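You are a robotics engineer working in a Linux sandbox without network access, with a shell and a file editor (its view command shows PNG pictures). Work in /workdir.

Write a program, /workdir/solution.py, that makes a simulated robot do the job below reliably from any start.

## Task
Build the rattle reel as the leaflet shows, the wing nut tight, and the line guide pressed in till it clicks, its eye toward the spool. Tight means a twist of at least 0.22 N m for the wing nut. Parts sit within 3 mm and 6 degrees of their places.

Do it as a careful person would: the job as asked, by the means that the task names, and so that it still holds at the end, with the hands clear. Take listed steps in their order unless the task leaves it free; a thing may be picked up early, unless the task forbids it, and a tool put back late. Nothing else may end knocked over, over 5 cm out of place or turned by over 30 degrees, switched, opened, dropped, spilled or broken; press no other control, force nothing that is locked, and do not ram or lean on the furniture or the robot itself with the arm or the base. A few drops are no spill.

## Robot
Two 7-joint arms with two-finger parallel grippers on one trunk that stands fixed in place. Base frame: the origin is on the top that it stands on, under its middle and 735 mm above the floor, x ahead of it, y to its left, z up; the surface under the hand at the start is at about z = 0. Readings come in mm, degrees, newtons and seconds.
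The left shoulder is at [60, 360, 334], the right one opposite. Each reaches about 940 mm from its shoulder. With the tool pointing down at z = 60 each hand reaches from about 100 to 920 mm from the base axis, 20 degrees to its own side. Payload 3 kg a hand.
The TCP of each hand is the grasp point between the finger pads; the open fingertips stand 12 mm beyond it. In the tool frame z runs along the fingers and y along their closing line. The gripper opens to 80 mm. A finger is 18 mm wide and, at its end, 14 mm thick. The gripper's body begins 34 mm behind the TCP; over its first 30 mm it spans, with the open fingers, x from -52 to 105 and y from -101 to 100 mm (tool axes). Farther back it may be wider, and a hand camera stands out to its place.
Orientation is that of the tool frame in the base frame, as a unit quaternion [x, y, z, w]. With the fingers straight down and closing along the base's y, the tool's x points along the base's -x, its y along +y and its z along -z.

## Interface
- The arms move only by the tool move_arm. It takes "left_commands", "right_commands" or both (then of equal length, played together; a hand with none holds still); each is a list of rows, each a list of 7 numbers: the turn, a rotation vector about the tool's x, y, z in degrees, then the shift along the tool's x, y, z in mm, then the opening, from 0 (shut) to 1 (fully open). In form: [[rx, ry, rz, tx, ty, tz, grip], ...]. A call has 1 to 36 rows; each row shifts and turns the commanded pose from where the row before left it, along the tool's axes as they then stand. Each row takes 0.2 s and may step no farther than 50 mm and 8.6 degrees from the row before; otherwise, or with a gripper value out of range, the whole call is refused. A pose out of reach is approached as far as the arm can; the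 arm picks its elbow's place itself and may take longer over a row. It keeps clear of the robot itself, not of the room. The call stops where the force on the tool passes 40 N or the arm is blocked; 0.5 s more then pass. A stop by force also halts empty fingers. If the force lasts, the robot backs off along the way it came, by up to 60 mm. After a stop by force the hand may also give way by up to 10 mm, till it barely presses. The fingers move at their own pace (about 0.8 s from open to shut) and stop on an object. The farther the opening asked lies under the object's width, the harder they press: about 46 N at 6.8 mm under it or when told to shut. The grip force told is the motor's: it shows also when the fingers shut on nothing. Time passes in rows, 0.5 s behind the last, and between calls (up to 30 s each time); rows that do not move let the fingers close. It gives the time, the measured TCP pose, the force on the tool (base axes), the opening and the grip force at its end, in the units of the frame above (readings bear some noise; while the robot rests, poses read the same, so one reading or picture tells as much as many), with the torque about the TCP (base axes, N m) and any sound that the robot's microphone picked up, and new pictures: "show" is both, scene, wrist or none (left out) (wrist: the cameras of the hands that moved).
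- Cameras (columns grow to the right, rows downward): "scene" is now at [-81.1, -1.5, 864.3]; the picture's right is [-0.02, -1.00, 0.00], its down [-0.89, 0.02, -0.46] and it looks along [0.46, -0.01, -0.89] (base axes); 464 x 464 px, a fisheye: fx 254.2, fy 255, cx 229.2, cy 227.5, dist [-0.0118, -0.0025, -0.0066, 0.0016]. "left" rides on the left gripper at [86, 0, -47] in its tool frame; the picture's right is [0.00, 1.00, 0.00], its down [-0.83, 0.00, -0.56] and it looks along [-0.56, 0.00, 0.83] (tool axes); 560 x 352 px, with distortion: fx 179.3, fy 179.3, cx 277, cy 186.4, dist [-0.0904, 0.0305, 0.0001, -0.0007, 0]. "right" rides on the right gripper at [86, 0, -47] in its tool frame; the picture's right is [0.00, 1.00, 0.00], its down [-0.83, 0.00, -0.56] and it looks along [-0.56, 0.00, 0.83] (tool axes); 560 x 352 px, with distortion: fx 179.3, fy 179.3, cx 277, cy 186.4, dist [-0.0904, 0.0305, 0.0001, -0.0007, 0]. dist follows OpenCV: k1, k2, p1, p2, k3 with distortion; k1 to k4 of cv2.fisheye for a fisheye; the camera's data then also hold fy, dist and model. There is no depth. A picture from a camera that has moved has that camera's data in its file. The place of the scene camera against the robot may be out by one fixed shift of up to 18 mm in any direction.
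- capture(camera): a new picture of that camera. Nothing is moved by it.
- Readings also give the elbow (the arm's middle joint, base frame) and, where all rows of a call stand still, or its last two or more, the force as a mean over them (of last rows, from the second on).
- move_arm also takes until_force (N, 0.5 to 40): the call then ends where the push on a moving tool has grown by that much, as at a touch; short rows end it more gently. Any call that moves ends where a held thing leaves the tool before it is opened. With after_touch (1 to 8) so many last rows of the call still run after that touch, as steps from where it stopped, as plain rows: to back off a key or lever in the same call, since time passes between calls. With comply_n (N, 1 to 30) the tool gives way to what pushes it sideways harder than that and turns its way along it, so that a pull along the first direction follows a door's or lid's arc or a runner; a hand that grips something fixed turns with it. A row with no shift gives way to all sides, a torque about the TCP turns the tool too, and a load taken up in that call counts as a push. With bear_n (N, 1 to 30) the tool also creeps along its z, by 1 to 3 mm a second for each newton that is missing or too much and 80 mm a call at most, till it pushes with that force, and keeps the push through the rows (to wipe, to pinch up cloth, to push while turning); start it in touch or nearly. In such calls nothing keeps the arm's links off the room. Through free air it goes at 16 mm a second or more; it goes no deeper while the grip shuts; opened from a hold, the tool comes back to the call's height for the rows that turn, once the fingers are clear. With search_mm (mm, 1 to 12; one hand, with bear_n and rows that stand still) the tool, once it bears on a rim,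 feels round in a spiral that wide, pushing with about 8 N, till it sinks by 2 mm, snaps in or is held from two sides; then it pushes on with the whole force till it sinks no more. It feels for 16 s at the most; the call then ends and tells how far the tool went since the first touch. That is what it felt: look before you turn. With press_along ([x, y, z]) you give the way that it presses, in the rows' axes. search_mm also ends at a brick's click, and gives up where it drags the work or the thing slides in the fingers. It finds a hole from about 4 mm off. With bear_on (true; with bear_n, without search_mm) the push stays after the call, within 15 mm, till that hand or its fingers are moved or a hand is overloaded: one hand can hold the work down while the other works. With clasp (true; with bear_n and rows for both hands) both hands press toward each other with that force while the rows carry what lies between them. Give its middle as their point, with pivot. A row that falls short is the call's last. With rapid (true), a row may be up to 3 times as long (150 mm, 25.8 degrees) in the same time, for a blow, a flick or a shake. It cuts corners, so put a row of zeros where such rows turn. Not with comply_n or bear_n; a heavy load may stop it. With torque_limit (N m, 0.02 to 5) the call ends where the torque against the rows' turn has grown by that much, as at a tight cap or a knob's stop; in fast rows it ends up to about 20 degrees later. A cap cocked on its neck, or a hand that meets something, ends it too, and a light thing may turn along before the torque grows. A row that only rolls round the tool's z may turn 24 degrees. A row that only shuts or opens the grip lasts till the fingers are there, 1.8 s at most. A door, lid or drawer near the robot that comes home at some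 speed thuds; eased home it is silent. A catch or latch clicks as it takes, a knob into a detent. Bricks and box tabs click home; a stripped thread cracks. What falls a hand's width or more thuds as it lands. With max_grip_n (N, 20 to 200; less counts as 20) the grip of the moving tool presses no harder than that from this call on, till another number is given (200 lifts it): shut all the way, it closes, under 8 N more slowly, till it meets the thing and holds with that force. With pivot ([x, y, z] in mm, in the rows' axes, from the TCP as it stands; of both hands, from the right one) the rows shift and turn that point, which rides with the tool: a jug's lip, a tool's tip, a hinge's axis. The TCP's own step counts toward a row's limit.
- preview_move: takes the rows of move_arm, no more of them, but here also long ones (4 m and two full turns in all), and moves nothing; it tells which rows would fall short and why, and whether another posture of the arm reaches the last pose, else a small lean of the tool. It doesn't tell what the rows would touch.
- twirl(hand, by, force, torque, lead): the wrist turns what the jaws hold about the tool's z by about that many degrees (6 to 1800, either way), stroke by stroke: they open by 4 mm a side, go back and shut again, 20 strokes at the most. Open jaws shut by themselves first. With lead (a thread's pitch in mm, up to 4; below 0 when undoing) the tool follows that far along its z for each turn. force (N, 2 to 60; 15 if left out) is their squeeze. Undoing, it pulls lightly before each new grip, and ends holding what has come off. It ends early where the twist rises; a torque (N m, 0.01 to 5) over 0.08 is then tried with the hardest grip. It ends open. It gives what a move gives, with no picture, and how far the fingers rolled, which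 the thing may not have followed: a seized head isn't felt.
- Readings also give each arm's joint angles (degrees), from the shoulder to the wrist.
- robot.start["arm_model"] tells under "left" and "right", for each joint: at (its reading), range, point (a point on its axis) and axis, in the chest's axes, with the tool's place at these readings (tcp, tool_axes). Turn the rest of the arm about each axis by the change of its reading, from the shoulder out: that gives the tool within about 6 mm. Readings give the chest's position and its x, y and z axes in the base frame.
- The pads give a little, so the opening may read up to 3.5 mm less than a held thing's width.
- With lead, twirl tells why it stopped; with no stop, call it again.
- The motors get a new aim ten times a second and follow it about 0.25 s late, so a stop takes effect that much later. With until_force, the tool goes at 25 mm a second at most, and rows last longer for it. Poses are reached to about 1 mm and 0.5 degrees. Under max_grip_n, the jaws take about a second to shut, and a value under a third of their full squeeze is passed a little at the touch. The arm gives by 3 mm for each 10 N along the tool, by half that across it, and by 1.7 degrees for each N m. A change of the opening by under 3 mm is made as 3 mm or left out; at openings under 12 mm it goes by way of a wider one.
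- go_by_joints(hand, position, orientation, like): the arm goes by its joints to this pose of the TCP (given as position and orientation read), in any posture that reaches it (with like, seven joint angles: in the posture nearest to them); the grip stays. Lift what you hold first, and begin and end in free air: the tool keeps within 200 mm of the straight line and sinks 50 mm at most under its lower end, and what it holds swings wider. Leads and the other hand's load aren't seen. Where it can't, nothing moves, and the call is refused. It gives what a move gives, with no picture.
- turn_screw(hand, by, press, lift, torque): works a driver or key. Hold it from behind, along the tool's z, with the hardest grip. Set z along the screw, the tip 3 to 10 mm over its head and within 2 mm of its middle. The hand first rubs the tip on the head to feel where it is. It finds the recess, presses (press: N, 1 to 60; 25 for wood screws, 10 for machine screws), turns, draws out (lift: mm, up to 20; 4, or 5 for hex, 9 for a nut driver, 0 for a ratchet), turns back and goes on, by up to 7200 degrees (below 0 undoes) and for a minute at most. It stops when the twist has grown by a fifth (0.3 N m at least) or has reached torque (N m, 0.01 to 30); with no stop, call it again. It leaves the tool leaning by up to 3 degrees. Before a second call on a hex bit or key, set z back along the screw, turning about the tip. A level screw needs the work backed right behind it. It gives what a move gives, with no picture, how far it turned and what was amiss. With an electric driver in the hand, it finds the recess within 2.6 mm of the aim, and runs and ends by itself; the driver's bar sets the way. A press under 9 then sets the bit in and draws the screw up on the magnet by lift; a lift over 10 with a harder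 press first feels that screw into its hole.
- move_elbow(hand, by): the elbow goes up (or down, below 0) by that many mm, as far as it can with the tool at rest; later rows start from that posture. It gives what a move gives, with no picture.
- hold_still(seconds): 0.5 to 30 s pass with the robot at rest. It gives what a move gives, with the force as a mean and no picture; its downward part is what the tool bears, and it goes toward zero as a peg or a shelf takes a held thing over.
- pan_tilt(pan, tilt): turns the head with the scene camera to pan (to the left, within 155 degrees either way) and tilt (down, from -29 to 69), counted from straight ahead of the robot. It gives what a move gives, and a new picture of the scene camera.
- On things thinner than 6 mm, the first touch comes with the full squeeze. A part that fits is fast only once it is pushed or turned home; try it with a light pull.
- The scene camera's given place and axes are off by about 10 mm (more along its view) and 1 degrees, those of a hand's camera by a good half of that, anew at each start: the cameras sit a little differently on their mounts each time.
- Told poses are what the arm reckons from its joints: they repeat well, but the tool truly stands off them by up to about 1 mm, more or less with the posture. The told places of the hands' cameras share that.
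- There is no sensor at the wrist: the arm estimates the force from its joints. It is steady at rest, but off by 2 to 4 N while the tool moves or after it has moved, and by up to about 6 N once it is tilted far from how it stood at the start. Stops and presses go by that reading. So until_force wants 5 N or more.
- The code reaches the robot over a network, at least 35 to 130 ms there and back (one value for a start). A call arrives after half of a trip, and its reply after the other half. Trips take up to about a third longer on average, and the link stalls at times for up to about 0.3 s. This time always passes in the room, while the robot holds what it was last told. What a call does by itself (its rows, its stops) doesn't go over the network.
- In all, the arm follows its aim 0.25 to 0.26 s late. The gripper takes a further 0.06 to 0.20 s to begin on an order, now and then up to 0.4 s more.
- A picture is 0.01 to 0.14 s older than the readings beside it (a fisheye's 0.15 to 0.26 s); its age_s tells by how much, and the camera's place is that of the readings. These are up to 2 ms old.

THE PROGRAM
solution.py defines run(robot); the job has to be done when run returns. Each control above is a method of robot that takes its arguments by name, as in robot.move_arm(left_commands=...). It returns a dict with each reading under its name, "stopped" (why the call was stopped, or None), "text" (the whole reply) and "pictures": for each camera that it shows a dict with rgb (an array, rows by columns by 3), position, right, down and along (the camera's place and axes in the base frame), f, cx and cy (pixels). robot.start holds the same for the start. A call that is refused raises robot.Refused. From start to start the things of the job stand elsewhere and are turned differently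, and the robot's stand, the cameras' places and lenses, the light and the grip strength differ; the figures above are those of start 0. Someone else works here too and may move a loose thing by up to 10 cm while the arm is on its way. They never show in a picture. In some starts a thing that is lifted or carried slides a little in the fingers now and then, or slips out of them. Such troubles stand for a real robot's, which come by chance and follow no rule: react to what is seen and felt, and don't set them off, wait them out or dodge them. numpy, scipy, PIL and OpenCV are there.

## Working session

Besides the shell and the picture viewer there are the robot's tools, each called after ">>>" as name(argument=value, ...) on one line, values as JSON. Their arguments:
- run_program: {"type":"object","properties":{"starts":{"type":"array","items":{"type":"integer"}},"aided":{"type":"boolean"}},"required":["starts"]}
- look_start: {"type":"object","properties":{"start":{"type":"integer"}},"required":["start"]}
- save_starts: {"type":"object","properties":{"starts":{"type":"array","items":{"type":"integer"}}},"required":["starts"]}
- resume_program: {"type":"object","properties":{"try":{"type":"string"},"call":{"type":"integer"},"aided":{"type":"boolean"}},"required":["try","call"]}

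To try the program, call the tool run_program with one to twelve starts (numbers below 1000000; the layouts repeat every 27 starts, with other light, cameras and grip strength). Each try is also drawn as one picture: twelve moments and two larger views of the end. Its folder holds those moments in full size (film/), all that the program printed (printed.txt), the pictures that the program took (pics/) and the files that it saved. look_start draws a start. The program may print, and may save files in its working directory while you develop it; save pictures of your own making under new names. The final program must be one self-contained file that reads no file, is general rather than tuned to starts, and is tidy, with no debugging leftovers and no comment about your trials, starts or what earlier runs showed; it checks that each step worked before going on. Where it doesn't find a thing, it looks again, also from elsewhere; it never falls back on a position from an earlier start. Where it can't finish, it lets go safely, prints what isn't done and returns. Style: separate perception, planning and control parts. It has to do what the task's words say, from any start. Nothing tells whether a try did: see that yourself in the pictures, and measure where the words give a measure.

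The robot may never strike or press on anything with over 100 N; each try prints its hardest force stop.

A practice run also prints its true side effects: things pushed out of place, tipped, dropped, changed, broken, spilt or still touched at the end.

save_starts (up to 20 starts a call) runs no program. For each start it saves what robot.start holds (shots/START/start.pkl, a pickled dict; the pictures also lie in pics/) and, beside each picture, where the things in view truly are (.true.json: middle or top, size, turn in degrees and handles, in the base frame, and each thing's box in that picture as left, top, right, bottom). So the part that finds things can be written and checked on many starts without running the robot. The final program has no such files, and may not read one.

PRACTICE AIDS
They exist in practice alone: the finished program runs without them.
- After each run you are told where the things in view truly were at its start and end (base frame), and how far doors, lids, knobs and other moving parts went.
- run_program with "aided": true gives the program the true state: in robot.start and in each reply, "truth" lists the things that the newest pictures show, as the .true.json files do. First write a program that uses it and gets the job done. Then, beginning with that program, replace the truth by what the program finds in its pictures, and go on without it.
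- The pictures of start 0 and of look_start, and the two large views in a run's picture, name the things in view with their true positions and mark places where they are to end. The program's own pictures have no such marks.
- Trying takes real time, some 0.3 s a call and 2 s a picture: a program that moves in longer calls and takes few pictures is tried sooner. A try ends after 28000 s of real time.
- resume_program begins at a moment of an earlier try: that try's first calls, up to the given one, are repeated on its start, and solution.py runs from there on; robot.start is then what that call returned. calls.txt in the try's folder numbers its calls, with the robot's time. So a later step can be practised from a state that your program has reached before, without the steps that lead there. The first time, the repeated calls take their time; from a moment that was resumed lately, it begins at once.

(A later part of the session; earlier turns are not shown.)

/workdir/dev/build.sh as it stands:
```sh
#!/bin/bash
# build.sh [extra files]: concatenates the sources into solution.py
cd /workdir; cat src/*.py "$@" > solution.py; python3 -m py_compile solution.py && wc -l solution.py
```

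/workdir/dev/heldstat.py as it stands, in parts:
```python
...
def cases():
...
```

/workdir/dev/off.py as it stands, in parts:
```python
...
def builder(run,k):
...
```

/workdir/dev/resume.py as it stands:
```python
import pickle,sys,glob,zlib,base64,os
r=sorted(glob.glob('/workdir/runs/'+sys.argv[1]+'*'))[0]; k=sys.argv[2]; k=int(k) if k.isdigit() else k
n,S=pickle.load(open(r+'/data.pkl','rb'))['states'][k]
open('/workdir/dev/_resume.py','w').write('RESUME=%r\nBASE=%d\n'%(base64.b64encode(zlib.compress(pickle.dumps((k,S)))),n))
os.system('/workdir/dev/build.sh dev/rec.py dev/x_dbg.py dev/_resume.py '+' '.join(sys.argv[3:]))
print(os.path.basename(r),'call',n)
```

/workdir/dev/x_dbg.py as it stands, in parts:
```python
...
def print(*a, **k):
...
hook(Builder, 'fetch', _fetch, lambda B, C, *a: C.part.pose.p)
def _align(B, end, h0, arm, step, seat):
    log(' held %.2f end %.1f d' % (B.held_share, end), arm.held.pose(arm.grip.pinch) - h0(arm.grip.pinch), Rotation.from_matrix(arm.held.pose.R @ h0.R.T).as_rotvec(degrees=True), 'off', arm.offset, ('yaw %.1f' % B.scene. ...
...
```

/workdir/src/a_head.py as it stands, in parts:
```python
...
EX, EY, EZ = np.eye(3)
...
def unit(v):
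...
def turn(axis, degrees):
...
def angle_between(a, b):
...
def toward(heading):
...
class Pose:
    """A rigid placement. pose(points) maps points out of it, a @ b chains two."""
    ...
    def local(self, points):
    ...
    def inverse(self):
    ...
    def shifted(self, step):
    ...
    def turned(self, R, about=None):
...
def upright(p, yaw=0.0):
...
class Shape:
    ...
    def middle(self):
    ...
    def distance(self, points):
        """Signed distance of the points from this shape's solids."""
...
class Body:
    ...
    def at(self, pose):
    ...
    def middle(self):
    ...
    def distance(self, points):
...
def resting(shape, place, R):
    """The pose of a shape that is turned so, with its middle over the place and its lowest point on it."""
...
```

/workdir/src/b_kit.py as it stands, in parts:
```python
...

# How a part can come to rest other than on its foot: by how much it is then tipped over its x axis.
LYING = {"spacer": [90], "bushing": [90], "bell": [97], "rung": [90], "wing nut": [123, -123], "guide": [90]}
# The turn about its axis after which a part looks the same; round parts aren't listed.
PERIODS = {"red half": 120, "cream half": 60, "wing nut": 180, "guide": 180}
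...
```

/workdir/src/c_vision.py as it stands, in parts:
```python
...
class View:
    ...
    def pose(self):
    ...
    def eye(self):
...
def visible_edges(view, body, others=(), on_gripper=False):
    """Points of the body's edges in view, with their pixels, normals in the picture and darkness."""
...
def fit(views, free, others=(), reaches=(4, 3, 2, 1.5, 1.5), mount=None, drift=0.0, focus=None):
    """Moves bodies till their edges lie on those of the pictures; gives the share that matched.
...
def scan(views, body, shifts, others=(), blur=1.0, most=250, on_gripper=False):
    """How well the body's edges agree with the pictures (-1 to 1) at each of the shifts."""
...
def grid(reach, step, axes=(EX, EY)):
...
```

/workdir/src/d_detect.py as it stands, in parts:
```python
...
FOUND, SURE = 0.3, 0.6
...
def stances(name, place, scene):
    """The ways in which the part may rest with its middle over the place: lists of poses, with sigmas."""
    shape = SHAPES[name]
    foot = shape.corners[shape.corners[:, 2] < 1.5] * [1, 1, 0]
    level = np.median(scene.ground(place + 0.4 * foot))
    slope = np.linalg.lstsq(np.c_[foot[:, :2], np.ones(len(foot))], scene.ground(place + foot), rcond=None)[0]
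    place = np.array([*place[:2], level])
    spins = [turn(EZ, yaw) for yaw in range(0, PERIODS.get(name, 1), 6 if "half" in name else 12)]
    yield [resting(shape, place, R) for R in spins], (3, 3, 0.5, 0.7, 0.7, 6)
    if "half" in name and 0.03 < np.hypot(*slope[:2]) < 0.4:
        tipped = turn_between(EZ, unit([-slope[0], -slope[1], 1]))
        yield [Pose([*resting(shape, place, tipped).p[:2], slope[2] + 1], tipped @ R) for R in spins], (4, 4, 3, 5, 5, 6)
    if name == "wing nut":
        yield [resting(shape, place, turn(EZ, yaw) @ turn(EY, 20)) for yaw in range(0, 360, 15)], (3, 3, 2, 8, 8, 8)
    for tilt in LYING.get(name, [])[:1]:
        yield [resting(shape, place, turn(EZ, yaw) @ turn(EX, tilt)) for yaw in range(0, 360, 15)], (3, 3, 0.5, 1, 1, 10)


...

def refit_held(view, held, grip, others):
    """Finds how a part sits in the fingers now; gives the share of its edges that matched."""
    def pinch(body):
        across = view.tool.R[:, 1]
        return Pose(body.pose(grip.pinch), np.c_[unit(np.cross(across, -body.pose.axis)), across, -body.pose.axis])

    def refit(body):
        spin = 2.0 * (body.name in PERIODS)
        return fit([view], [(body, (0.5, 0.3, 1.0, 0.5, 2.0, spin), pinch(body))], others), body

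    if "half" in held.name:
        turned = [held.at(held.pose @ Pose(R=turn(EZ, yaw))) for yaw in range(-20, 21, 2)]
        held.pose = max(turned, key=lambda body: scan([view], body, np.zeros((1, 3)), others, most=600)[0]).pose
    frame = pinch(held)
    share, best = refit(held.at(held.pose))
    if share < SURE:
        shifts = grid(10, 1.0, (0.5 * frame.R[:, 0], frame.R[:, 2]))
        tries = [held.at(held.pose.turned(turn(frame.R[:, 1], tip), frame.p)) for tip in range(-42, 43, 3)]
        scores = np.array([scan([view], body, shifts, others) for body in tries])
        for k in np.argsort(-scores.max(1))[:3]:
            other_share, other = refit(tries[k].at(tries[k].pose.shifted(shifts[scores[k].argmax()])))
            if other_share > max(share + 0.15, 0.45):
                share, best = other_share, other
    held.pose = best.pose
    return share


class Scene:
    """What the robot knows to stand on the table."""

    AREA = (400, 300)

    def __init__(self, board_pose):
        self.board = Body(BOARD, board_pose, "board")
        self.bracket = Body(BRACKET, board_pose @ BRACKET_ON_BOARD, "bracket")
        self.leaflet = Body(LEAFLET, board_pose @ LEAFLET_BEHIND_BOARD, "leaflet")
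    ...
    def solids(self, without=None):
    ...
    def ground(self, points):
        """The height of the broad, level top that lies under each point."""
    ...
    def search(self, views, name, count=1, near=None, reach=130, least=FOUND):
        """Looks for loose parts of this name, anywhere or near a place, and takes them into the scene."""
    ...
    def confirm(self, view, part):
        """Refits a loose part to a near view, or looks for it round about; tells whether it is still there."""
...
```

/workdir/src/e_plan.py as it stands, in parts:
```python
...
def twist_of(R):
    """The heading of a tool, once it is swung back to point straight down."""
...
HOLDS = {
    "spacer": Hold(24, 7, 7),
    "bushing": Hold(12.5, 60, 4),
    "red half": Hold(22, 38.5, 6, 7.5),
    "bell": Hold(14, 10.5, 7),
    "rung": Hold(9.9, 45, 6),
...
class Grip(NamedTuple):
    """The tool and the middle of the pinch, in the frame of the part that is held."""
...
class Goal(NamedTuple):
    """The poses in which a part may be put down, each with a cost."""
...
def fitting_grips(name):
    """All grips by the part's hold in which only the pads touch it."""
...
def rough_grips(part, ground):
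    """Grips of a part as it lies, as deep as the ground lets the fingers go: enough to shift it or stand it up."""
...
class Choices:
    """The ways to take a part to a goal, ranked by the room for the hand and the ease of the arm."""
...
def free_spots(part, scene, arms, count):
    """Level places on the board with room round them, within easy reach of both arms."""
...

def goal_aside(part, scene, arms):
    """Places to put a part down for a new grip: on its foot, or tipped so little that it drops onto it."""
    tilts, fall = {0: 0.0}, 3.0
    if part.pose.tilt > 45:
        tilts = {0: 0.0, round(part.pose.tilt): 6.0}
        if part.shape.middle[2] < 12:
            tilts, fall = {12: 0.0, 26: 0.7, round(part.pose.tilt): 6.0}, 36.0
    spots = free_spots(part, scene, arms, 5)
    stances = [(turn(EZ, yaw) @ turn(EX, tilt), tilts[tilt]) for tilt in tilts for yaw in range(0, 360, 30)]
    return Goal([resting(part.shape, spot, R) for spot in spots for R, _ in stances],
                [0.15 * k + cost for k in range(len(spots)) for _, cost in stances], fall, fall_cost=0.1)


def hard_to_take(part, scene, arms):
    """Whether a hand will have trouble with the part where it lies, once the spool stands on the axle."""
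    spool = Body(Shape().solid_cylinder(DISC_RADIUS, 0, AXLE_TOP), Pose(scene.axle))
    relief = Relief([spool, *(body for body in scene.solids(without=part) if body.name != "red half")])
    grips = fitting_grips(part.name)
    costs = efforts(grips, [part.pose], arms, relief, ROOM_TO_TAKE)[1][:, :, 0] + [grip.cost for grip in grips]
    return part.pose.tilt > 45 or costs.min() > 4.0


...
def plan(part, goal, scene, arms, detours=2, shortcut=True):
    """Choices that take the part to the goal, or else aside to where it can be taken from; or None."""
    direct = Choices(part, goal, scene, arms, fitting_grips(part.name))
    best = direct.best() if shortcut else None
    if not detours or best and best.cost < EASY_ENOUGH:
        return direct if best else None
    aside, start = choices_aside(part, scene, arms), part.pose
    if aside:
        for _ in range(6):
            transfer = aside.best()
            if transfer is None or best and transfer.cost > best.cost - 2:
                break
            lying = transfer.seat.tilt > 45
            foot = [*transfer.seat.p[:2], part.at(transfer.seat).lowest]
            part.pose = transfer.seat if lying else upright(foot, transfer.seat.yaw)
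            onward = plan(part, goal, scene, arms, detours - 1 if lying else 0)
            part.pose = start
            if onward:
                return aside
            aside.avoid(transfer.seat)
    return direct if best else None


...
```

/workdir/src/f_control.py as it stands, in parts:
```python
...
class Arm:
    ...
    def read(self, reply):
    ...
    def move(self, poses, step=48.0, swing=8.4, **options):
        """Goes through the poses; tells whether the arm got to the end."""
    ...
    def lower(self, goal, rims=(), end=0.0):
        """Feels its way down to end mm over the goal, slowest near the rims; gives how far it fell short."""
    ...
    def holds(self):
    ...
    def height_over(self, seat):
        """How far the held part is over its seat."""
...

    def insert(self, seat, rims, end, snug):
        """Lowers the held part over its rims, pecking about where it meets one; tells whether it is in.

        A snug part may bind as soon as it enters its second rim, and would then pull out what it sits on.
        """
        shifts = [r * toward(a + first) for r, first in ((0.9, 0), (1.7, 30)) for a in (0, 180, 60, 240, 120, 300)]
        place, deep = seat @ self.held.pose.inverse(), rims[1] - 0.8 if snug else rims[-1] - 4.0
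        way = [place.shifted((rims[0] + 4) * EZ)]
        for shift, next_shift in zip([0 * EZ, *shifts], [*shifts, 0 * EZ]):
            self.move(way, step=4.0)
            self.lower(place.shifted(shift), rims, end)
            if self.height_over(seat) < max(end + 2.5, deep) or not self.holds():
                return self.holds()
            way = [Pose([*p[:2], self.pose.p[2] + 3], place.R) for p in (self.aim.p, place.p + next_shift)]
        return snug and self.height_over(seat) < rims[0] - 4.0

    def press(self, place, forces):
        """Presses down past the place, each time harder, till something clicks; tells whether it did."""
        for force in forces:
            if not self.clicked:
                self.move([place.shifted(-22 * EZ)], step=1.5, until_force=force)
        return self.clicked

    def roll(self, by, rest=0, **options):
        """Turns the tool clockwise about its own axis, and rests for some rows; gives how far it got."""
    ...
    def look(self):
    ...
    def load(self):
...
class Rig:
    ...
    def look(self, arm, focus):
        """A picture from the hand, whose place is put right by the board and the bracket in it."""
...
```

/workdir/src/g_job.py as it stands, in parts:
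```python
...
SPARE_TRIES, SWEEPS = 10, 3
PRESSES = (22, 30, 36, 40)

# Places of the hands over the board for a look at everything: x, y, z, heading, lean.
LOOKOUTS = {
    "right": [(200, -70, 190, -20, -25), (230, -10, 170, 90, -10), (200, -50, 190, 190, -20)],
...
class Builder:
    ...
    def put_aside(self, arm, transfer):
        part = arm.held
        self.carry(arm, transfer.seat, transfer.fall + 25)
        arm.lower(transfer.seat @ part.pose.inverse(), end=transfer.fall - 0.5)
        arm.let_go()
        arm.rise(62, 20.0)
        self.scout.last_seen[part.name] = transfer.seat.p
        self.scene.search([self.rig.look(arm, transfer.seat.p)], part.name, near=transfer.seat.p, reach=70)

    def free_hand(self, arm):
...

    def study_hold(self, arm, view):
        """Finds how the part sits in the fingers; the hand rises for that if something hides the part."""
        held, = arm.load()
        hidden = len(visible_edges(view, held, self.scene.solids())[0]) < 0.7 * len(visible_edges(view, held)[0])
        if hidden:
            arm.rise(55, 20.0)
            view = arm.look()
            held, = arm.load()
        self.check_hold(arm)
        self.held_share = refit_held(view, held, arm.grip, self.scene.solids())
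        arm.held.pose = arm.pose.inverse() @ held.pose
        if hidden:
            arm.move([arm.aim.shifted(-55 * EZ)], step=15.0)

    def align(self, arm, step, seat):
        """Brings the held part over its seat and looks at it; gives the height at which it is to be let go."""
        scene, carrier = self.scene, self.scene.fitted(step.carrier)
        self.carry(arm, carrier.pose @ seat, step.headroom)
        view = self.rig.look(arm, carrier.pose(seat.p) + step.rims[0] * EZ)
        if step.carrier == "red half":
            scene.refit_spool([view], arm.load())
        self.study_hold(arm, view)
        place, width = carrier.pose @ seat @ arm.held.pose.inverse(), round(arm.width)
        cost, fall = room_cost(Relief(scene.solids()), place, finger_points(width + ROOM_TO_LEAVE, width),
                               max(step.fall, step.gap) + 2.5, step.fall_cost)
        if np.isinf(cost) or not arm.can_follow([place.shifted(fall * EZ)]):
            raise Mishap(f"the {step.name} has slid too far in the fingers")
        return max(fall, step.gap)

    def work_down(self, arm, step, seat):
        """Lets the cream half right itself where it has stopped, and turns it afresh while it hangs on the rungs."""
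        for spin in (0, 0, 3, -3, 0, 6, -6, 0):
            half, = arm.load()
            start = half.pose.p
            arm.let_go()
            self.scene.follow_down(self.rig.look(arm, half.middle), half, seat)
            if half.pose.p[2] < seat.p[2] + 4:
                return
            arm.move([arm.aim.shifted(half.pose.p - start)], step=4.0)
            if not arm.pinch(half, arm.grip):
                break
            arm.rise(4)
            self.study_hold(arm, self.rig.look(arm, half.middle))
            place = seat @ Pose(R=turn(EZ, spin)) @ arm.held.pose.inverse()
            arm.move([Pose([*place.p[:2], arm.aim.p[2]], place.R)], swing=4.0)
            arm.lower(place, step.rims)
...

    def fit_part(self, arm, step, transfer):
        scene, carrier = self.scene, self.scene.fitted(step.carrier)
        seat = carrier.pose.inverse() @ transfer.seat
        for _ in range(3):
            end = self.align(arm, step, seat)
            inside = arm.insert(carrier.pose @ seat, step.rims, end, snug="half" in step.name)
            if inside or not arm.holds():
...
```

View /tmp/o.png

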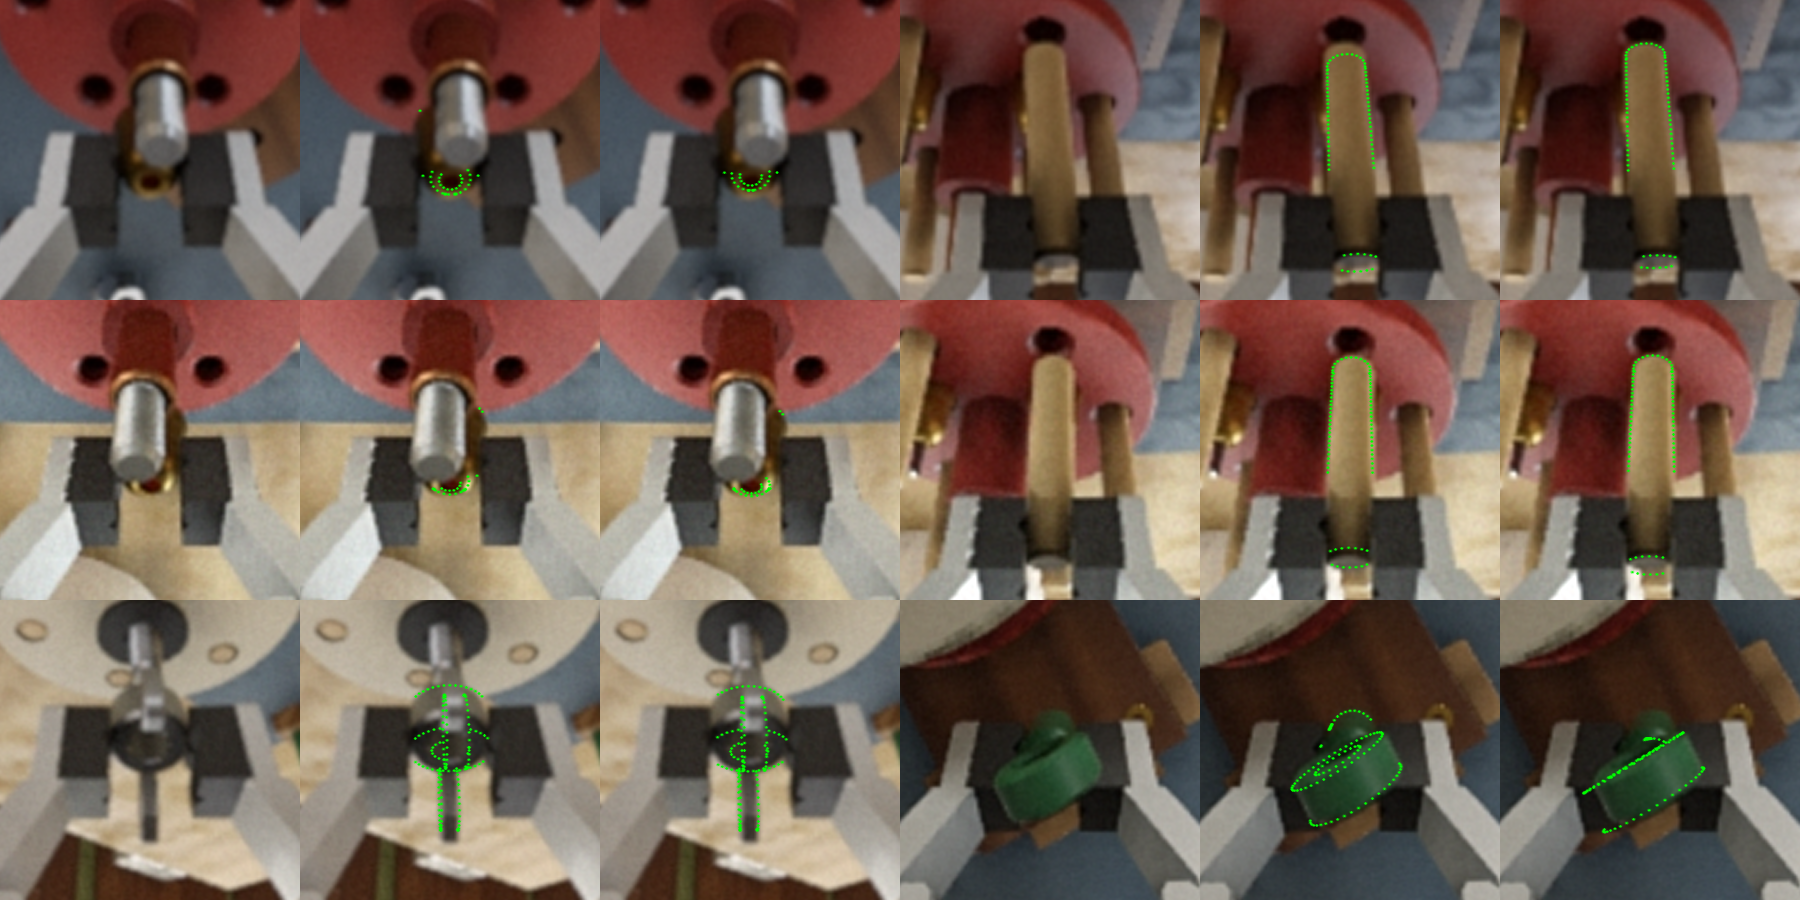

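```bash
cd /workdir; cat > dev/t.py <<'E'
NOSHOW=1
exec(open('dev/heldstat.py').read())
rng=np.random.default_rng(0)
def both(view, held, grip, others):
    def pinch(body):
        across = view.tool.R[:, 1]
        return Pose(body.pose(grip.pinch), np.c_[unit(np.cross(across, -body.pose.axis)), across, -body.pose.axis])
    def refit(body):
        spin = 2.0 * (body.name in PERIODS)
        return fit([view], [(body, (0.5, 0.3, 1.0, 0.5, 2.0, spin), pinch(body))], others), body
    frame = pinch(held); out=[refit(held.at(held.pose))]
    shifts = grid(8, 1.0, (0.75 * frame.R[:, 0], frame.R[:, 2])); tips=np.arange(-30, 31, 3)
    tries = [held.at(held.pose.turned(turn(frame.R[:, 1], tip), frame.p)) for tip in tips]
    scores = np.array([scan([view], body, shifts, others) for body in tries])
    scores -= 0.004*np.linalg.norm(shifts,axis=1)[None]+0.002*np.abs(tips)[:,None]
    for k in np.argsort(-scores.max(1))[:3]:
        out.append(refit(tries[k].at(tries[k].pose.shifted(shifts[scores[k].argmax()]))))
    return out
R=[]
for run,n,v,h,sc,t in cases():
    others=sc.solids()
    if t['tilt']>3 or (run,n) in (('037_start2',324),('037_start23',619)) or len(visible_edges(v,h,others)[0])<0.7*len(visible_edges(v,h)[0]): continue
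    g=Grip(Pose(),HOLDS[h.name].height*EZ,0); ref=h.at(h.pose); fit([v],[(ref,(0.3,0.3,0.3,0.3,0.3,1))],others)
    for k in range(4):
        b=h.at(h.pose)
        if k:
            a=rng.uniform(0,6.28); d=rng.uniform(2,5)*(np.cos(a)*v.tool.R[:,0]+np.sin(a)*v.tool.R[:,2])
            b.pose=b.pose.turned(turn(v.tool.R[:,1],rng.uniform(-8,8)*(k>1)),b.pose(g.pinch)).shifted(d)
        out=both(v,b,g,others)
        E=lambda x:(np.linalg.norm((x.pose.p-ref.pose.p)[:2]),angle_between(x.pose.axis,ref.pose.axis),x.pose.p[2]-ref.pose.p[2])
        R.append((h.name,k,E(b),[(s,*E(x)) for s,x in out]))
pickle.dump(R,open('/tmp/R.pkl','wb'))
E
time python3 -c "import sys;sys.path.insert(0,'dev');exec(open('dev/t.py').read())"; cat > /tmp/e.py <<'E'
import pickle,numpy as np
R=pickle.load(open('/tmp/R.pkl','rb'))
rules={'none':None,'local':lambda a,s:False,'+.15':lambda a,s:a>s+.15,'1.3+.1':lambda a,s:a>1.3*s+.1,'1.5+.1':lambda a,s:a>1.5*s+.1,'+.05':lambda a,s:a>s+.05}
for name in sorted({r[0] for r in R}):
    line='%-10s'%name
    for rn,f in rules.items():
        bad=[0,0];n=[0,0]
        for nm,k,e0,o in R:
            if nm!=name: continue
            alt=max(o[1:]); e=e0 if f is None else (alt if f(alt[0],o[0][0]) else o[0])[1:]
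            n[k>0]+=1; bad[k>0]+= e[0]>(2.5 if k else 1.5) or e[1]>(6 if k else 3.5)
        line+=' | %s %d/%d %d/%d'%(rn,bad[0],n[0],bad[1],n[1])
    print(line)
E
python3 /tmp/e.py
```

```text
bell       | none 0/9 14/27 | local 0/9 13/27 | +.15 0/9 17/27 | 1.3+.1 0/9 18/27 | 1.5+.1 0/9 18/27 | +.05 3/9 19/27
bushing    | none 0/10 25/30 | local 0/10 11/30 | +.15 0/10 3/30 | 1.3+.1 0/10 6/30 | 1.5+.1 0/10 6/30 | +.05 1/10 1/30
cream half | none 0/5 7/15 | local 0/5 5/15 | +.15 0/5 0/15 | 1.3+.1 0/5 0/15 | 1.5+.1 0/5 0/15 | +.05 0/5 0/15
guide      | none 0/5 8/15 | local 0/5 6/15 | +.15 0/5 4/15 | 1.3+.1 0/5 3/15 | 1.5+.1 0/5 5/15 | +.05 2/5 3/15
red half   | none 0/10 22/30 | local 0/10 6/30 | +.15 0/10 0/30 | 1.3+.1 0/10 0/30 | 1.5+.1 0/10 0/30 | +.05 0/10 0/30
rung       | none 0/20 30/60 | local 1/20 26/60 | +.15 2/20 23/60 | 1.3+.1 1/20 26/60 | 1.5+.1 1/20 26/60 | +.05 9/20 24/60
spacer     | none 0/10 17/30 | local 0/10 16/30 | +.15 0/10 4/30 | 1.3+.1 0/10 9/30 | 1.5+.1 0/10 10/30 | +.05 1/10 2/30
washer     | none 0/4 6/12 | local 0/4 5/12 | +.15 0/4 4/12 | 1.3+.1 0/4 4/12 | 1.5+.1 0/4 4/12 | +.05 2/4 3/12
wing nut   | none 0/3 4/9 | local 0/3 3/9 | +.15 0/3 5/9 | 1.3+.1 0/3 3/9 | 1.5+.1 0/3 3/9 | +.05 1/3 7/9
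real	1m2.020s
user	1m1.548s
sys	0m0.655s
```

```bash
cd /workdir; cat > dev/ed.py <<'E'
def sub(f,a,b):
    f='/workdir/'+f; s=open(f).read(); assert s.count(a)==1,(f,a,s.count(a)); open(f,'w').write(s.replace(a,b))
def between(f,a,b,new):
    f='/workdir/'+f; s=open(f).read(); i=s.index(a); j=s.index(b,i+1); open(f,'w').write(s[:i]+new+s[j:])
K,C,D,P,F,G=['src/%s.py'%n for n in ('b_kit','c_vision','d_detect','e_plan','f_control','g_job')]
E
python3 - <<'E'
import sys; sys.path.insert(0,'dev')
from ed import *
between(F,'    def insert(self','    def press(self','''    def insert(self, seat, rims, end, snug):
        """Lowers the held part over its rims, pecking about where it meets one; tells whether it is in.

        The pecks go farthest along the pads, where the part may have slid unseen. A snug part may bind
        as soon as it enters its second rim, and would then pull out what it sits on.
        """
        place, deep = seat @ self.held.pose.inverse(), rims[1] - 0.8 if snug else rims[-1] - 4.0
        frame = turn(EZ, twist_of(place.R))
        shifts = [r * toward(a + first) for r, first in ((0.9, 0), (1.7, 30)) for a in (0, 180, 60, 240, 120, 300)]
        shifts += [side * r * EX for r in (2.6, 3.8, 5.0) for side in (1, -1)]
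        self.move([place.shifted((rims[0] + 4) * EZ)], step=4.0)
        self.lower(place, rims, end)
        for shift in [*shifts, None]:
            height = self.height_over(seat)
            caught = height < rims[0] - 4.0 and (shift is None or np.linalg.norm(shift) > 2)
            if not self.holds() or not self.reply["stopped"] or height < max(end + 1.0, deep) or caught:
                return self.holds()
            if shift is not None:
                peck = place.shifted(frame @ shift)
                self.move([Pose([*p[:2], self.pose.p[2] + 3], place.R) for p in (self.aim.p, peck.p)])
                self.lower(peck, rims, end)
        return False

''')
between(D,'def refit_held(','class Scene:','''def refit_held(view, held, grip, others, margin):
    """Finds how a part sits in the fingers now; it counts as slid where that matches better by the margin."""
    def pinch(body):
        across = view.tool.R[:, 1]
        return Pose(body.pose(grip.pinch), np.c_[unit(np.cross(across, -body.pose.axis)), across, -body.pose.axis])

    def refit(body):
        spin = 2.0 * (body.name in PERIODS)
        return fit([view], [(body, (0.5, 0.3, 1.0, 0.5, 2.0, spin), pinch(body))], others), body

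    if held.name in ("red half", "cream half", "guide"):
        yaws = np.arange(-28, 29, 2) * (1.5 if held.name == "guide" else 1.0)
        turned = [held.at(held.pose @ Pose(R=turn(EZ, yaw))) for yaw in yaws]
        scores = np.array([scan([view], body, grid(1, 1), others, most=600).max() for body in turned])
        held.pose = turned[(scores - 0.002 * np.abs(yaws)).argmax()].pose
    frame, tips = pinch(held), np.arange(-42, 43, 3)
    share, best = refit(held.at(held.pose))
    if share < SURE:
        shifts = grid(10, 1.0, (0.7 * frame.R[:, 0], frame.R[:, 2]))
        tries = [held.at(held.pose.turned(turn(frame.R[:, 1], tip), frame.p)) for tip in tips]
        scores = np.array([scan([view], body, shifts, others) for body in tries])
        scores -= 0.004 * np.linalg.norm(shifts, axis=1) + 0.002 * np.abs(tips)[:, None]
        slid = [refit(tries[k].at(tries[k].pose.shifted(shifts[scores[k].argmax()]))) for k in np.argsort(-scores.max(1))[:3]]
        share, best = max([(share + margin, best), *slid], key=lambda item: item[0])
    held.pose = best.pose
    return share


''')
sub(G,'def study_hold(self, arm, view):','def study_hold(self, arm, view, margin):')
sub(G,'arm.grip, self.scene.solids())','arm.grip, self.scene.solids(), margin)')
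sub(G,'def align(self, arm, step, seat):','def align(self, arm, step, seat, margin):')
sub(G,'self.study_hold(arm, view)\n','self.study_hold(arm, view, margin)\n')
sub(G,'self.study_hold(arm, self.rig.look(arm, half.middle))','self.study_hold(arm, self.rig.look(arm, half.middle), MARGINS[0])')
sub(G,'''        seat = carrier.pose.inverse() @ transfer.seat
        for _ in range(3):
            end = self.align(arm, step, seat)
''','''        seat, hold = carrier.pose.inverse() @ transfer.seat, arm.held.pose
        for margin in MARGINS:
            arm.held.pose = hold
            end = self.align(arm, step, seat, margin)
''')
sub(G,'''PRESSES = (22, 30, 36, 40)
''','''PRESSES = (22, 30, 36, 40)
# For each try at a seat: by how much a held part has to match better elsewhere to count as slid.
MARGINS = (0.25, 1.0, 0.1)
''')
between(K,'# How a part can come to rest','# The turn about its axis','''# How a part is turned when it has come to rest other than on its foot.
LYING = {"spacer": turn(EX, 90), "bushing": turn(EX, 90), "bell": turn(EX, 97), "rung": turn(EX, 90),
         "wing nut": turn(EX, 123), "guide": turn(EY, 90)}
''')
sub(D,'''    if name == "wing nut":
        yield''','''    if name == "wing nut" and any(body.distance(place + 3 * EZ + grid(20, 2)).min() < 0 for body in scene.solids()):
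        yield''')
sub(D,'''    for tilt in LYING.get(name, [])[:1]:
        yield [resting(shape, place, turn(EZ, yaw) @ turn(EX, tilt)) for yaw in range(0, 360, 15)], (3, 3, 0.5, 1, 1, 10)''','''    if name in LYING:
        yield [resting(shape, place, turn(EZ, yaw) @ LYING[name]) for yaw in range(0, 360, 15)], (3, 3, 0.5, 1, 1, 10)''')
sub('dev/x_dbg.py','def _align(B, end, h0, arm, step, seat):','def _align(B, end, h0, arm, step, seat, margin):')
E
grep -n "LYING" src/*.py; grep -A12 "wing nut" runs/037_start8/log.txt | head -30 | cut -c1-170
```

```text
src/b_kit.py:123:LYING = {"spacer": turn(EX, 90), "bushing": turn(EX, 90), "bell": turn(EX, 97), "rung": turn(EX, 90),
src/d_detect.py:151:    if name in LYING:
src/d_detect.py:152:        yield [resting(shape, place, turn(EZ, yaw) @ LYING[name]) for yaw in range(0, 360, 15)], (3, 3, 0.5, 1, 1, 10)
 search wing nut 7 [(array([ 216., -301.,    8.]), 123)]
0 place_part spacer call 28 t 50 short 0
 take l c0.8 lean 0 hd -135>-15 fall 51 agr 0.93 moved [0.3 0.2 0. ] w 22.2/24
 held 0.77 end 51.0 d [-0.  -0.  -0.3] [0. 1. 0.] off [ 0.5  0.2 -0.8] 
 seen True 0.93 n104 [-0.1 -0.3  0.6] true (array([-0.3,  0.1, -0.5]), -88.0, 0)
1 place_part bushing call 46 t 98 short 0
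 take l c1.5 lean 0 hd -15>-30 fall 0 agr 0.84 moved [ 1.2  0.4 -0. ] w 11.2/12
 held 0.87 end 0.0 d [-0.2 -0.   0.6] [0.2 0.7 0. ] off [ 0.9  0.4 -0.7] 
 seen True 0.86 n156 [ 0.5 -0.1  0. ] true (array([-1.3,  0.1, -0. ]), -52.0, 0)
2 move_away wing nut call 64 t 124 short 0
 take ASIDE tilt 123>123 l c17.6 lean 9 hd -148>-60 fall 0 agr 0.66 moved [ 1.7  0.7 -0. ] w 40.0/41
 search wing nut 1 [(array([298., -48.,  20.]), 123)]
2 move_away wing nut call 79 t 148 short 0
 take ASIDE tilt 123>123 l c9.4 lean 0 hd -61>-30 fall 0 agr 0.62 moved [-0.1  0.  -0. ] w 40.0/41
 search wing nut 1 [(array([257., -62.,  20.]), 123)]
2 move_away wing nut call 94 t 167 short 0
 take ASIDE tilt 123>123 l c9.3 lean 0 hd -31>-0 fall 1 agr 0.65 moved [-0.  0.  0.] w 40.0/41
 search wing nut 1 [(array([299., -48.,  19.]), 123)]
2 place_part red half call 109 t 186 short 0
 take l c4.5 lean -20 hd -38>-7 fall 11 agr 0.79 moved [ 0.7 -0.1 -0. ] w 21.1/22
 held 0.77 end 11.2 d [ 0.6 -0.1 -1.3] [ 0.2  0.1 -0. ] off [ 0.1  0.2 -0.5] 
 seen True 0.86 n526 [-0.8 -0.6 -0.4] true (array([-1.3,  0.1, -0.5]), -45.0, 0)
3 place_part bell call 127 t 215 short 0
 take ASIDE tilt 0>0 r c1.0 lean 0 hd -32>30 fall 0 agr 0.77 moved [-0.4 -0.7 -0. ] w 13.8/14
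 search bell 1 [(array([257., -34.,  21.]), 0)]
3 place_part bell call 144 t 253 short 0
 take l c2.8 lean -10 hd -60>-135 fall 0 agr 0.66 moved [-0.1 -0.4  0. ] w 14.1/14
 held 1.00 end 5.0 d [ 0. -0.  0.] [-0.  0. -0.] off [-0.   0.3 -0.6] yaw 75.2
 seen False 0.00 n0 [0. 0. 0.] true (array([-0.3,  0.5,  0.2]), -36.0, 0)
 seen True 0.76 n30 [ 0.1 -0.3  0.4] true (array([-0.3,  0.5,  0.2]), -36.0, 0)
```

```bash
cd /workdir; cat > dev/t.py <<'E'
from off import *
for key in ('c79','c94'):
    B=builder('037_start8',key); sc=B.scene; nut=[b for b in sc.loose if b.name=='wing nut'][0]
    print(nut.middle,nut.pose.yaw,nut.pose.tilt)
    grips=fitting_grips('wing nut')+rough_grips(nut,sc.ground(nut.middle[None])[0]); print(len(grips))
    spots=free_spots(nut,sc,B.arms,5)
    for tilt in (0,12,26,36,44):
        goal=Goal([resting(nut.shape,s,turn(EZ,y)@turn(EX,tilt)) for s in spots for y in range(0,360,30)],[0]*60,36.0,0.1)
        for most in (40,None):
            t=time.time(); C=Choices(nut,goal,sc,B.arms,grips,most=most); T=C.best()
            if T:
                a,b=nut.pose@T.grip.pose,T.seat@T.grip.pose
                print(tilt,most,len(C.grips),'c%.1f'%T.cost,'gc%.1f'%T.grip.cost,T.grip.width,'pinch',T.grip.pose.local(T.grip.pinch),'lean %.0f>%.0f'%(np.degrees(np.arcsin(-a.R[2,0])),np.degrees(np.arcsin(-b.R[2,0]))),'fall %.0f'%T.fall,'%.1fs'%(time.time()-t))
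            else: print(tilt,most,None)
E
python3 -c "import sys;sys.path.insert(0,'dev');exec(open('dev/t.py').read())"
```

```text
[298.25 -47.8   19.51] 28.491236425806072 123.1511468915836
410
0 40 None
0 None None
12 40 None
12 None None
26 40 13 c15.4 gc8.2 40.7 pinch [6.   0.   8.95] lean 31>-66 fall 19 0.1s
26 None 41 c15.4 gc8.2 40.7 pinch [6.   0.   8.95] lean 31>-66 fall 19 0.1s
36 40 13 c10.2 gc7.1 40.7 pinch [ 6.   -0.    8.69] lean 20>-67 fall 21 0.2s
36 None 41 c10.2 gc7.1 40.7 pinch [ 6.   -0.    8.69] lean 20>-67 fall 21 0.2s
44 40 13 c9.1 gc7.1 40.7 pinch [ 6.   -0.    8.69] lean 20>-59 fall 11 0.2s
44 None 41 c9.1 gc7.1 40.7 pinch [ 6.   -0.    8.69] lean 20>-59 fall 11 0.2s
[256.59 -62.27  19.6 ] 61.734425414374094 123.14612658957252
414
0 40 None
0 None None
12 40 None
12 None None
26 40 None
26 None None
36 40 11 c10.3 gc6.9 40.7 pinch [6.   0.   8.59] lean 20>-67 fall 21 0.1s
36 None 41 c10.3 gc6.9 40.7 pinch [6.   0.   8.59] lean 20>-67 fall 21 0.2s
44 40 11 c8.9 gc6.9 40.7 pinch [6.   0.   8.59] lean 20>-59 fall 11 0.1s
44 None 41 c8.9 gc6.9 40.7 pinch [6.   0.   8.59] lean 20>-59 fall 11 0.2s
```

```bash
cd /workdir; python3 - <<'E'
import sys; sys.path.insert(0,'dev')
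from ed import *
between(P,'def goal_aside(','def hard_to_take(','''def goal_aside(part, scene, arms):
    """Places to put a part down for a new grip: on its foot, or tipped so little that it drops onto it."""
    stances, fall = [(np.eye(3), 0.0)], 3.0
    if part.pose.tilt > 45 and part.name in LYING:
        stances.append((LYING[part.name], 11.0))
        if part.shape.middle[2] < 12:
            stances, fall = stances + [(turn(EX, tilt), (tilt / 26) ** 3) for tilt in (12, 26, 36)], 36.0
    spots = free_spots(part, scene, arms, 5)
    stances = [(turn(EZ, yaw) @ R, cost) for R, cost in stances for yaw in range(0, 360, 30)]
    return Goal([resting(part.shape, spot, R) for spot in spots for R, _ in stances],
                [0.15 * k + cost for k in range(len(spots)) for _, cost in stances], fall, fall_cost=0.1)


def landed(part, seat):
    """The pose in which a part comes to rest that is let go in this seat."""
    return seat if seat.tilt > 45 else upright([*seat.p[:2], part.at(seat).lowest], seat.yaw)


''')
sub(P,'''            lying = transfer.seat.tilt > 45
            foot = [*transfer.seat.p[:2], part.at(transfer.seat).lowest]
            part.pose = transfer.seat if lying else upright(foot, transfer.seat.yaw)
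            onward = plan(part, goal, scene, arms, detours - 1 if lying else 0)
''','''            part.pose = landed(part, transfer.seat)
            onward = plan(part, goal, scene, arms, detours - 1 if part.pose.tilt > 45 else 0)
''')
sub(G,'''        self.scout.last_seen[part.name] = transfer.seat.p
        self.scene.search([self.rig.look(arm, transfer.seat.p)], part.name, near=transfer.seat.p, reach=70)
''','''        part = part.at(landed(part, transfer.seat))
        self.scout.last_seen[part.name] = part.middle
        self.scene.loose.append(part)
        self.scene.confirm(self.rig.look(arm, part.middle), part)
''')
E
echo "LAST=3" > dev/x_e.py; python3 dev/resume.py 037_start8 c64 dev/x_e.py
```

```text
2345 solution.py
037_start8 call 64
```

>>> resume_program(try="037_start8", call=64, aided=true)

```text
start 8: the program ran to its end; ended at 236 s after 61 calls; force stops 0; side effects: none; picture: runs/042_start8/film.png
truly, at the start (base frame, mm): spool spacer middle [298.0, -104.0, 18.0], turned 158.0 degrees; spool bushing middle [377.0, -111.0, 47.0], turned -45.0 degrees; red spool half middle [84.0, -117.0, 34.0], turned -75.0 degrees; cream spool half middle [210.0, 36.0, 24.0], turned -173.0 degrees; reel bell middle [499.0, -160.0, 21.0], turned -64.0 degrees; reel bell middle [651.0, -296.0, 9.0], turned -45.0 degrees; reel bell middle [573.0, -366.0, 9.0], turned -25.0 degrees; spool rung middle [451.0, -249.0, 42.0], turned -45.0 degrees; spool rung middle [487.0, -284.0, 42.0], turned -45.0 degrees; spool rung middle [522.0, -320.0, 42.0], turned -45.0 degrees; spool rung middle [490.0, -210.0, 42.0], turned -45.0 degrees; spool rung middle [525.0, -245.0, 42.0], turned -45.0 degrees; spool rung middle [561.0, -281.0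, 42.0], turned -45.0 degrees; drag washer middle [419.0, -153.0, 22.0], turned -45.0 degrees; wing nut middle [215.0, -301.0, 7.0], turned 122.0 degrees; line guide middle [430.0, -411.0, 49.0], turned -45.0 degrees
truly, at the end (base frame, mm): spool bushing middle [303.0, -215.0, 78.0], turned -53.0 degrees; red spool half middle [303.0, -215.0, 65.0], turned -163.0 degrees; cream spool half middle [210.0, 36.0, 24.0], turned -173.0 degrees; reel bell middle [499.0, -160.0, 21.0], turned -64.0 degrees; reel bell middle [651.0, -296.0, 9.0], turned -45.0 degrees; reel bell middle [573.0, -366.0, 9.0], turned -25.0 degrees; spool rung middle [451.0, -249.0, 42.0], turned -45.0 degrees; spool rung middle [487.0, -284.0, 42.0], turned -45.0 degrees; spool rung middle [522.0, -320.0, 42.0], turned -45.0 degrees; spool rung middle [490.0, -210.0, 42.0], turned -45.0 degrees; spool rung middle [525.0, -245.0, 42.0], turned -45.0 degrees; spool rung middle [561.0, -281.0, 42.0], turned -45.0 degrees; drag washer middle [419.0, -153.0, 22.0], turned -45.0 degrees; wing nut middle [323.0, -59.0, 22.0], turned -157.0 degrees; line guide middle [430.0, -411.0, 49.0], turned -45.0 degrees; reel bracket middle [287.0, -199.0, 70.0], turned -45.0 degrees
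  STOP 105 [328.9 -52.5 105.4] stopped in row 13 (right hand): the held thing left the tool; the commanded pose is now th
Trying again: the wing nut slipped out of the fingers.
FAIL at 3 call 125  raise Stuck('LAST')                                                         ^^^^^^^^^^^^^^^^^^^ <run_path>.Stuck: LAST
```

```bash
cd /workdir; grep -v -E "stance|stroke" runs/042_start8/log.txt | cut -c1-170 | head -30
```

```text
2 move_away wing nut call 64 t 124 short 0
 search wing nut 1 []
 take ASIDE tilt 123>123 l c22.6 lean 10 hd -148>-60 fall 0 agr 0.59 moved [ 1.8  0.8 -0. ] w 40.0/41
  touch holding [-0.4 -0.   0.4] F [-0.1  0.7  0.1]
2 move_away wing nut call 78 t 148 short 0
 search wing nut 1 []
 take ASIDE tilt 123>36 r c13.4 lean 19 hd 117>180 fall 21 agr 0.43 moved [-0.9  0.2  0. ] w 40.0/41
 search wing nut 1 [(array([363., -58.,  22.]), 0)]
2 move_away wing nut call 95 t 179 short 1
 take ASIDE tilt 0>0 r c2.9 lean -19 hd -173>30 fall 0 agr 0.63 moved [ 1.1 -0.3 -0. ] w 40.0/41
  STOP 105 [328.9 -52.5 105.4] stopped in row 13 (right hand): the held thing left the tool; the commanded pose is now th
Trying again: the wing nut slipped out of the fingers.
2 place_part red half call 106 t 195 short 1
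 take l c5.1 lean -20 hd -37>-127 fall 11 agr 0.79 moved [ 1.5 -0.1 -0.1] w 21.1/22
 held 0.84 end 10.4 d [0.  0.  0.1] [ 0.3 -0.  -0.4] off [ 0.4  0.1 -1.1] 
 seen True 0.78 n525 [-0.  -0.2 -0.9] true (array([-0.6,  0.1, -0.5]), -163.0, 0)
FAIL at 3 call 125  raise Stuck('LAST')                                                         ^^^^^^^^^^^^^^^^^^^ <run_path>.Stuck: LAST 
Traceback (most recent call last):
  File "solution.py", line 2336, in run
    experiment(B) if 'experiment' in globals() else B.assemble()
                                                    ~~~~~~~~~~^^
  File "solution.py", line 2183, in assemble
    self.attempt(self.place_part, step)
    ~~~~~~~~~~~~^^^^^^^^^^^^^^^^^^^^^^^
  File "solution.py", line 2268, in g
    b = before(self, *a, **k) if before else None
        ~~~~~~^^^^^^^^^^^^^^^
  File "solution.py", line 2316, in _attempt
    if len(B.scene.built) >= globals().get('LAST', 99): raise Stuck('LAST')
                                                        ^^^^^^^^^^^^^^^^^^^
```

```bash
cd /workdir; ls; wc -l src/*; ls dev; ls runs | tail -8
```

```text
__pycache__
dev
pics
runs
shots
solution.py
src
start0
   270 src/a_head.py
   167 src/b_kit.py
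   245 src/c_vision.py
   331 src/d_detect.py
   453 src/e_plan.py
   300 src/f_control.py
   459 src/g_job.py
  2225 total
_last.py
_resume.py
ba.py
base0.py
build.sh
cal.pkl
e1.py
ed.py
heldstat.py
lv.py
m1.py
m2.py
m3.py
o1.txt
o2.txt
off.py
pv.py
reach.pkl
rec.py
resume.py
scene0.pkl
scene12.pkl
scene2.pkl
scene21.pkl
scene23.pkl
scene24.pkl
scene3.pkl
scene7.pkl
scene8.pkl
scene9.pkl
src_bak1
t.py
t1.py
t2.py
t3.py
t_board.py
t_cal.py
t_find.py
t_hand.py
t_hand2.py
t_j4.py
t_plan.py
t_top.py
tools.py
up.py
x_data.py
x_dbg.py
x_e.py
x_hand.py
x_probe.py
x_reach.py
037_start23
037_start7
037_start8
038_start23
039_start23
040_start23
041_start23
042_start8
```

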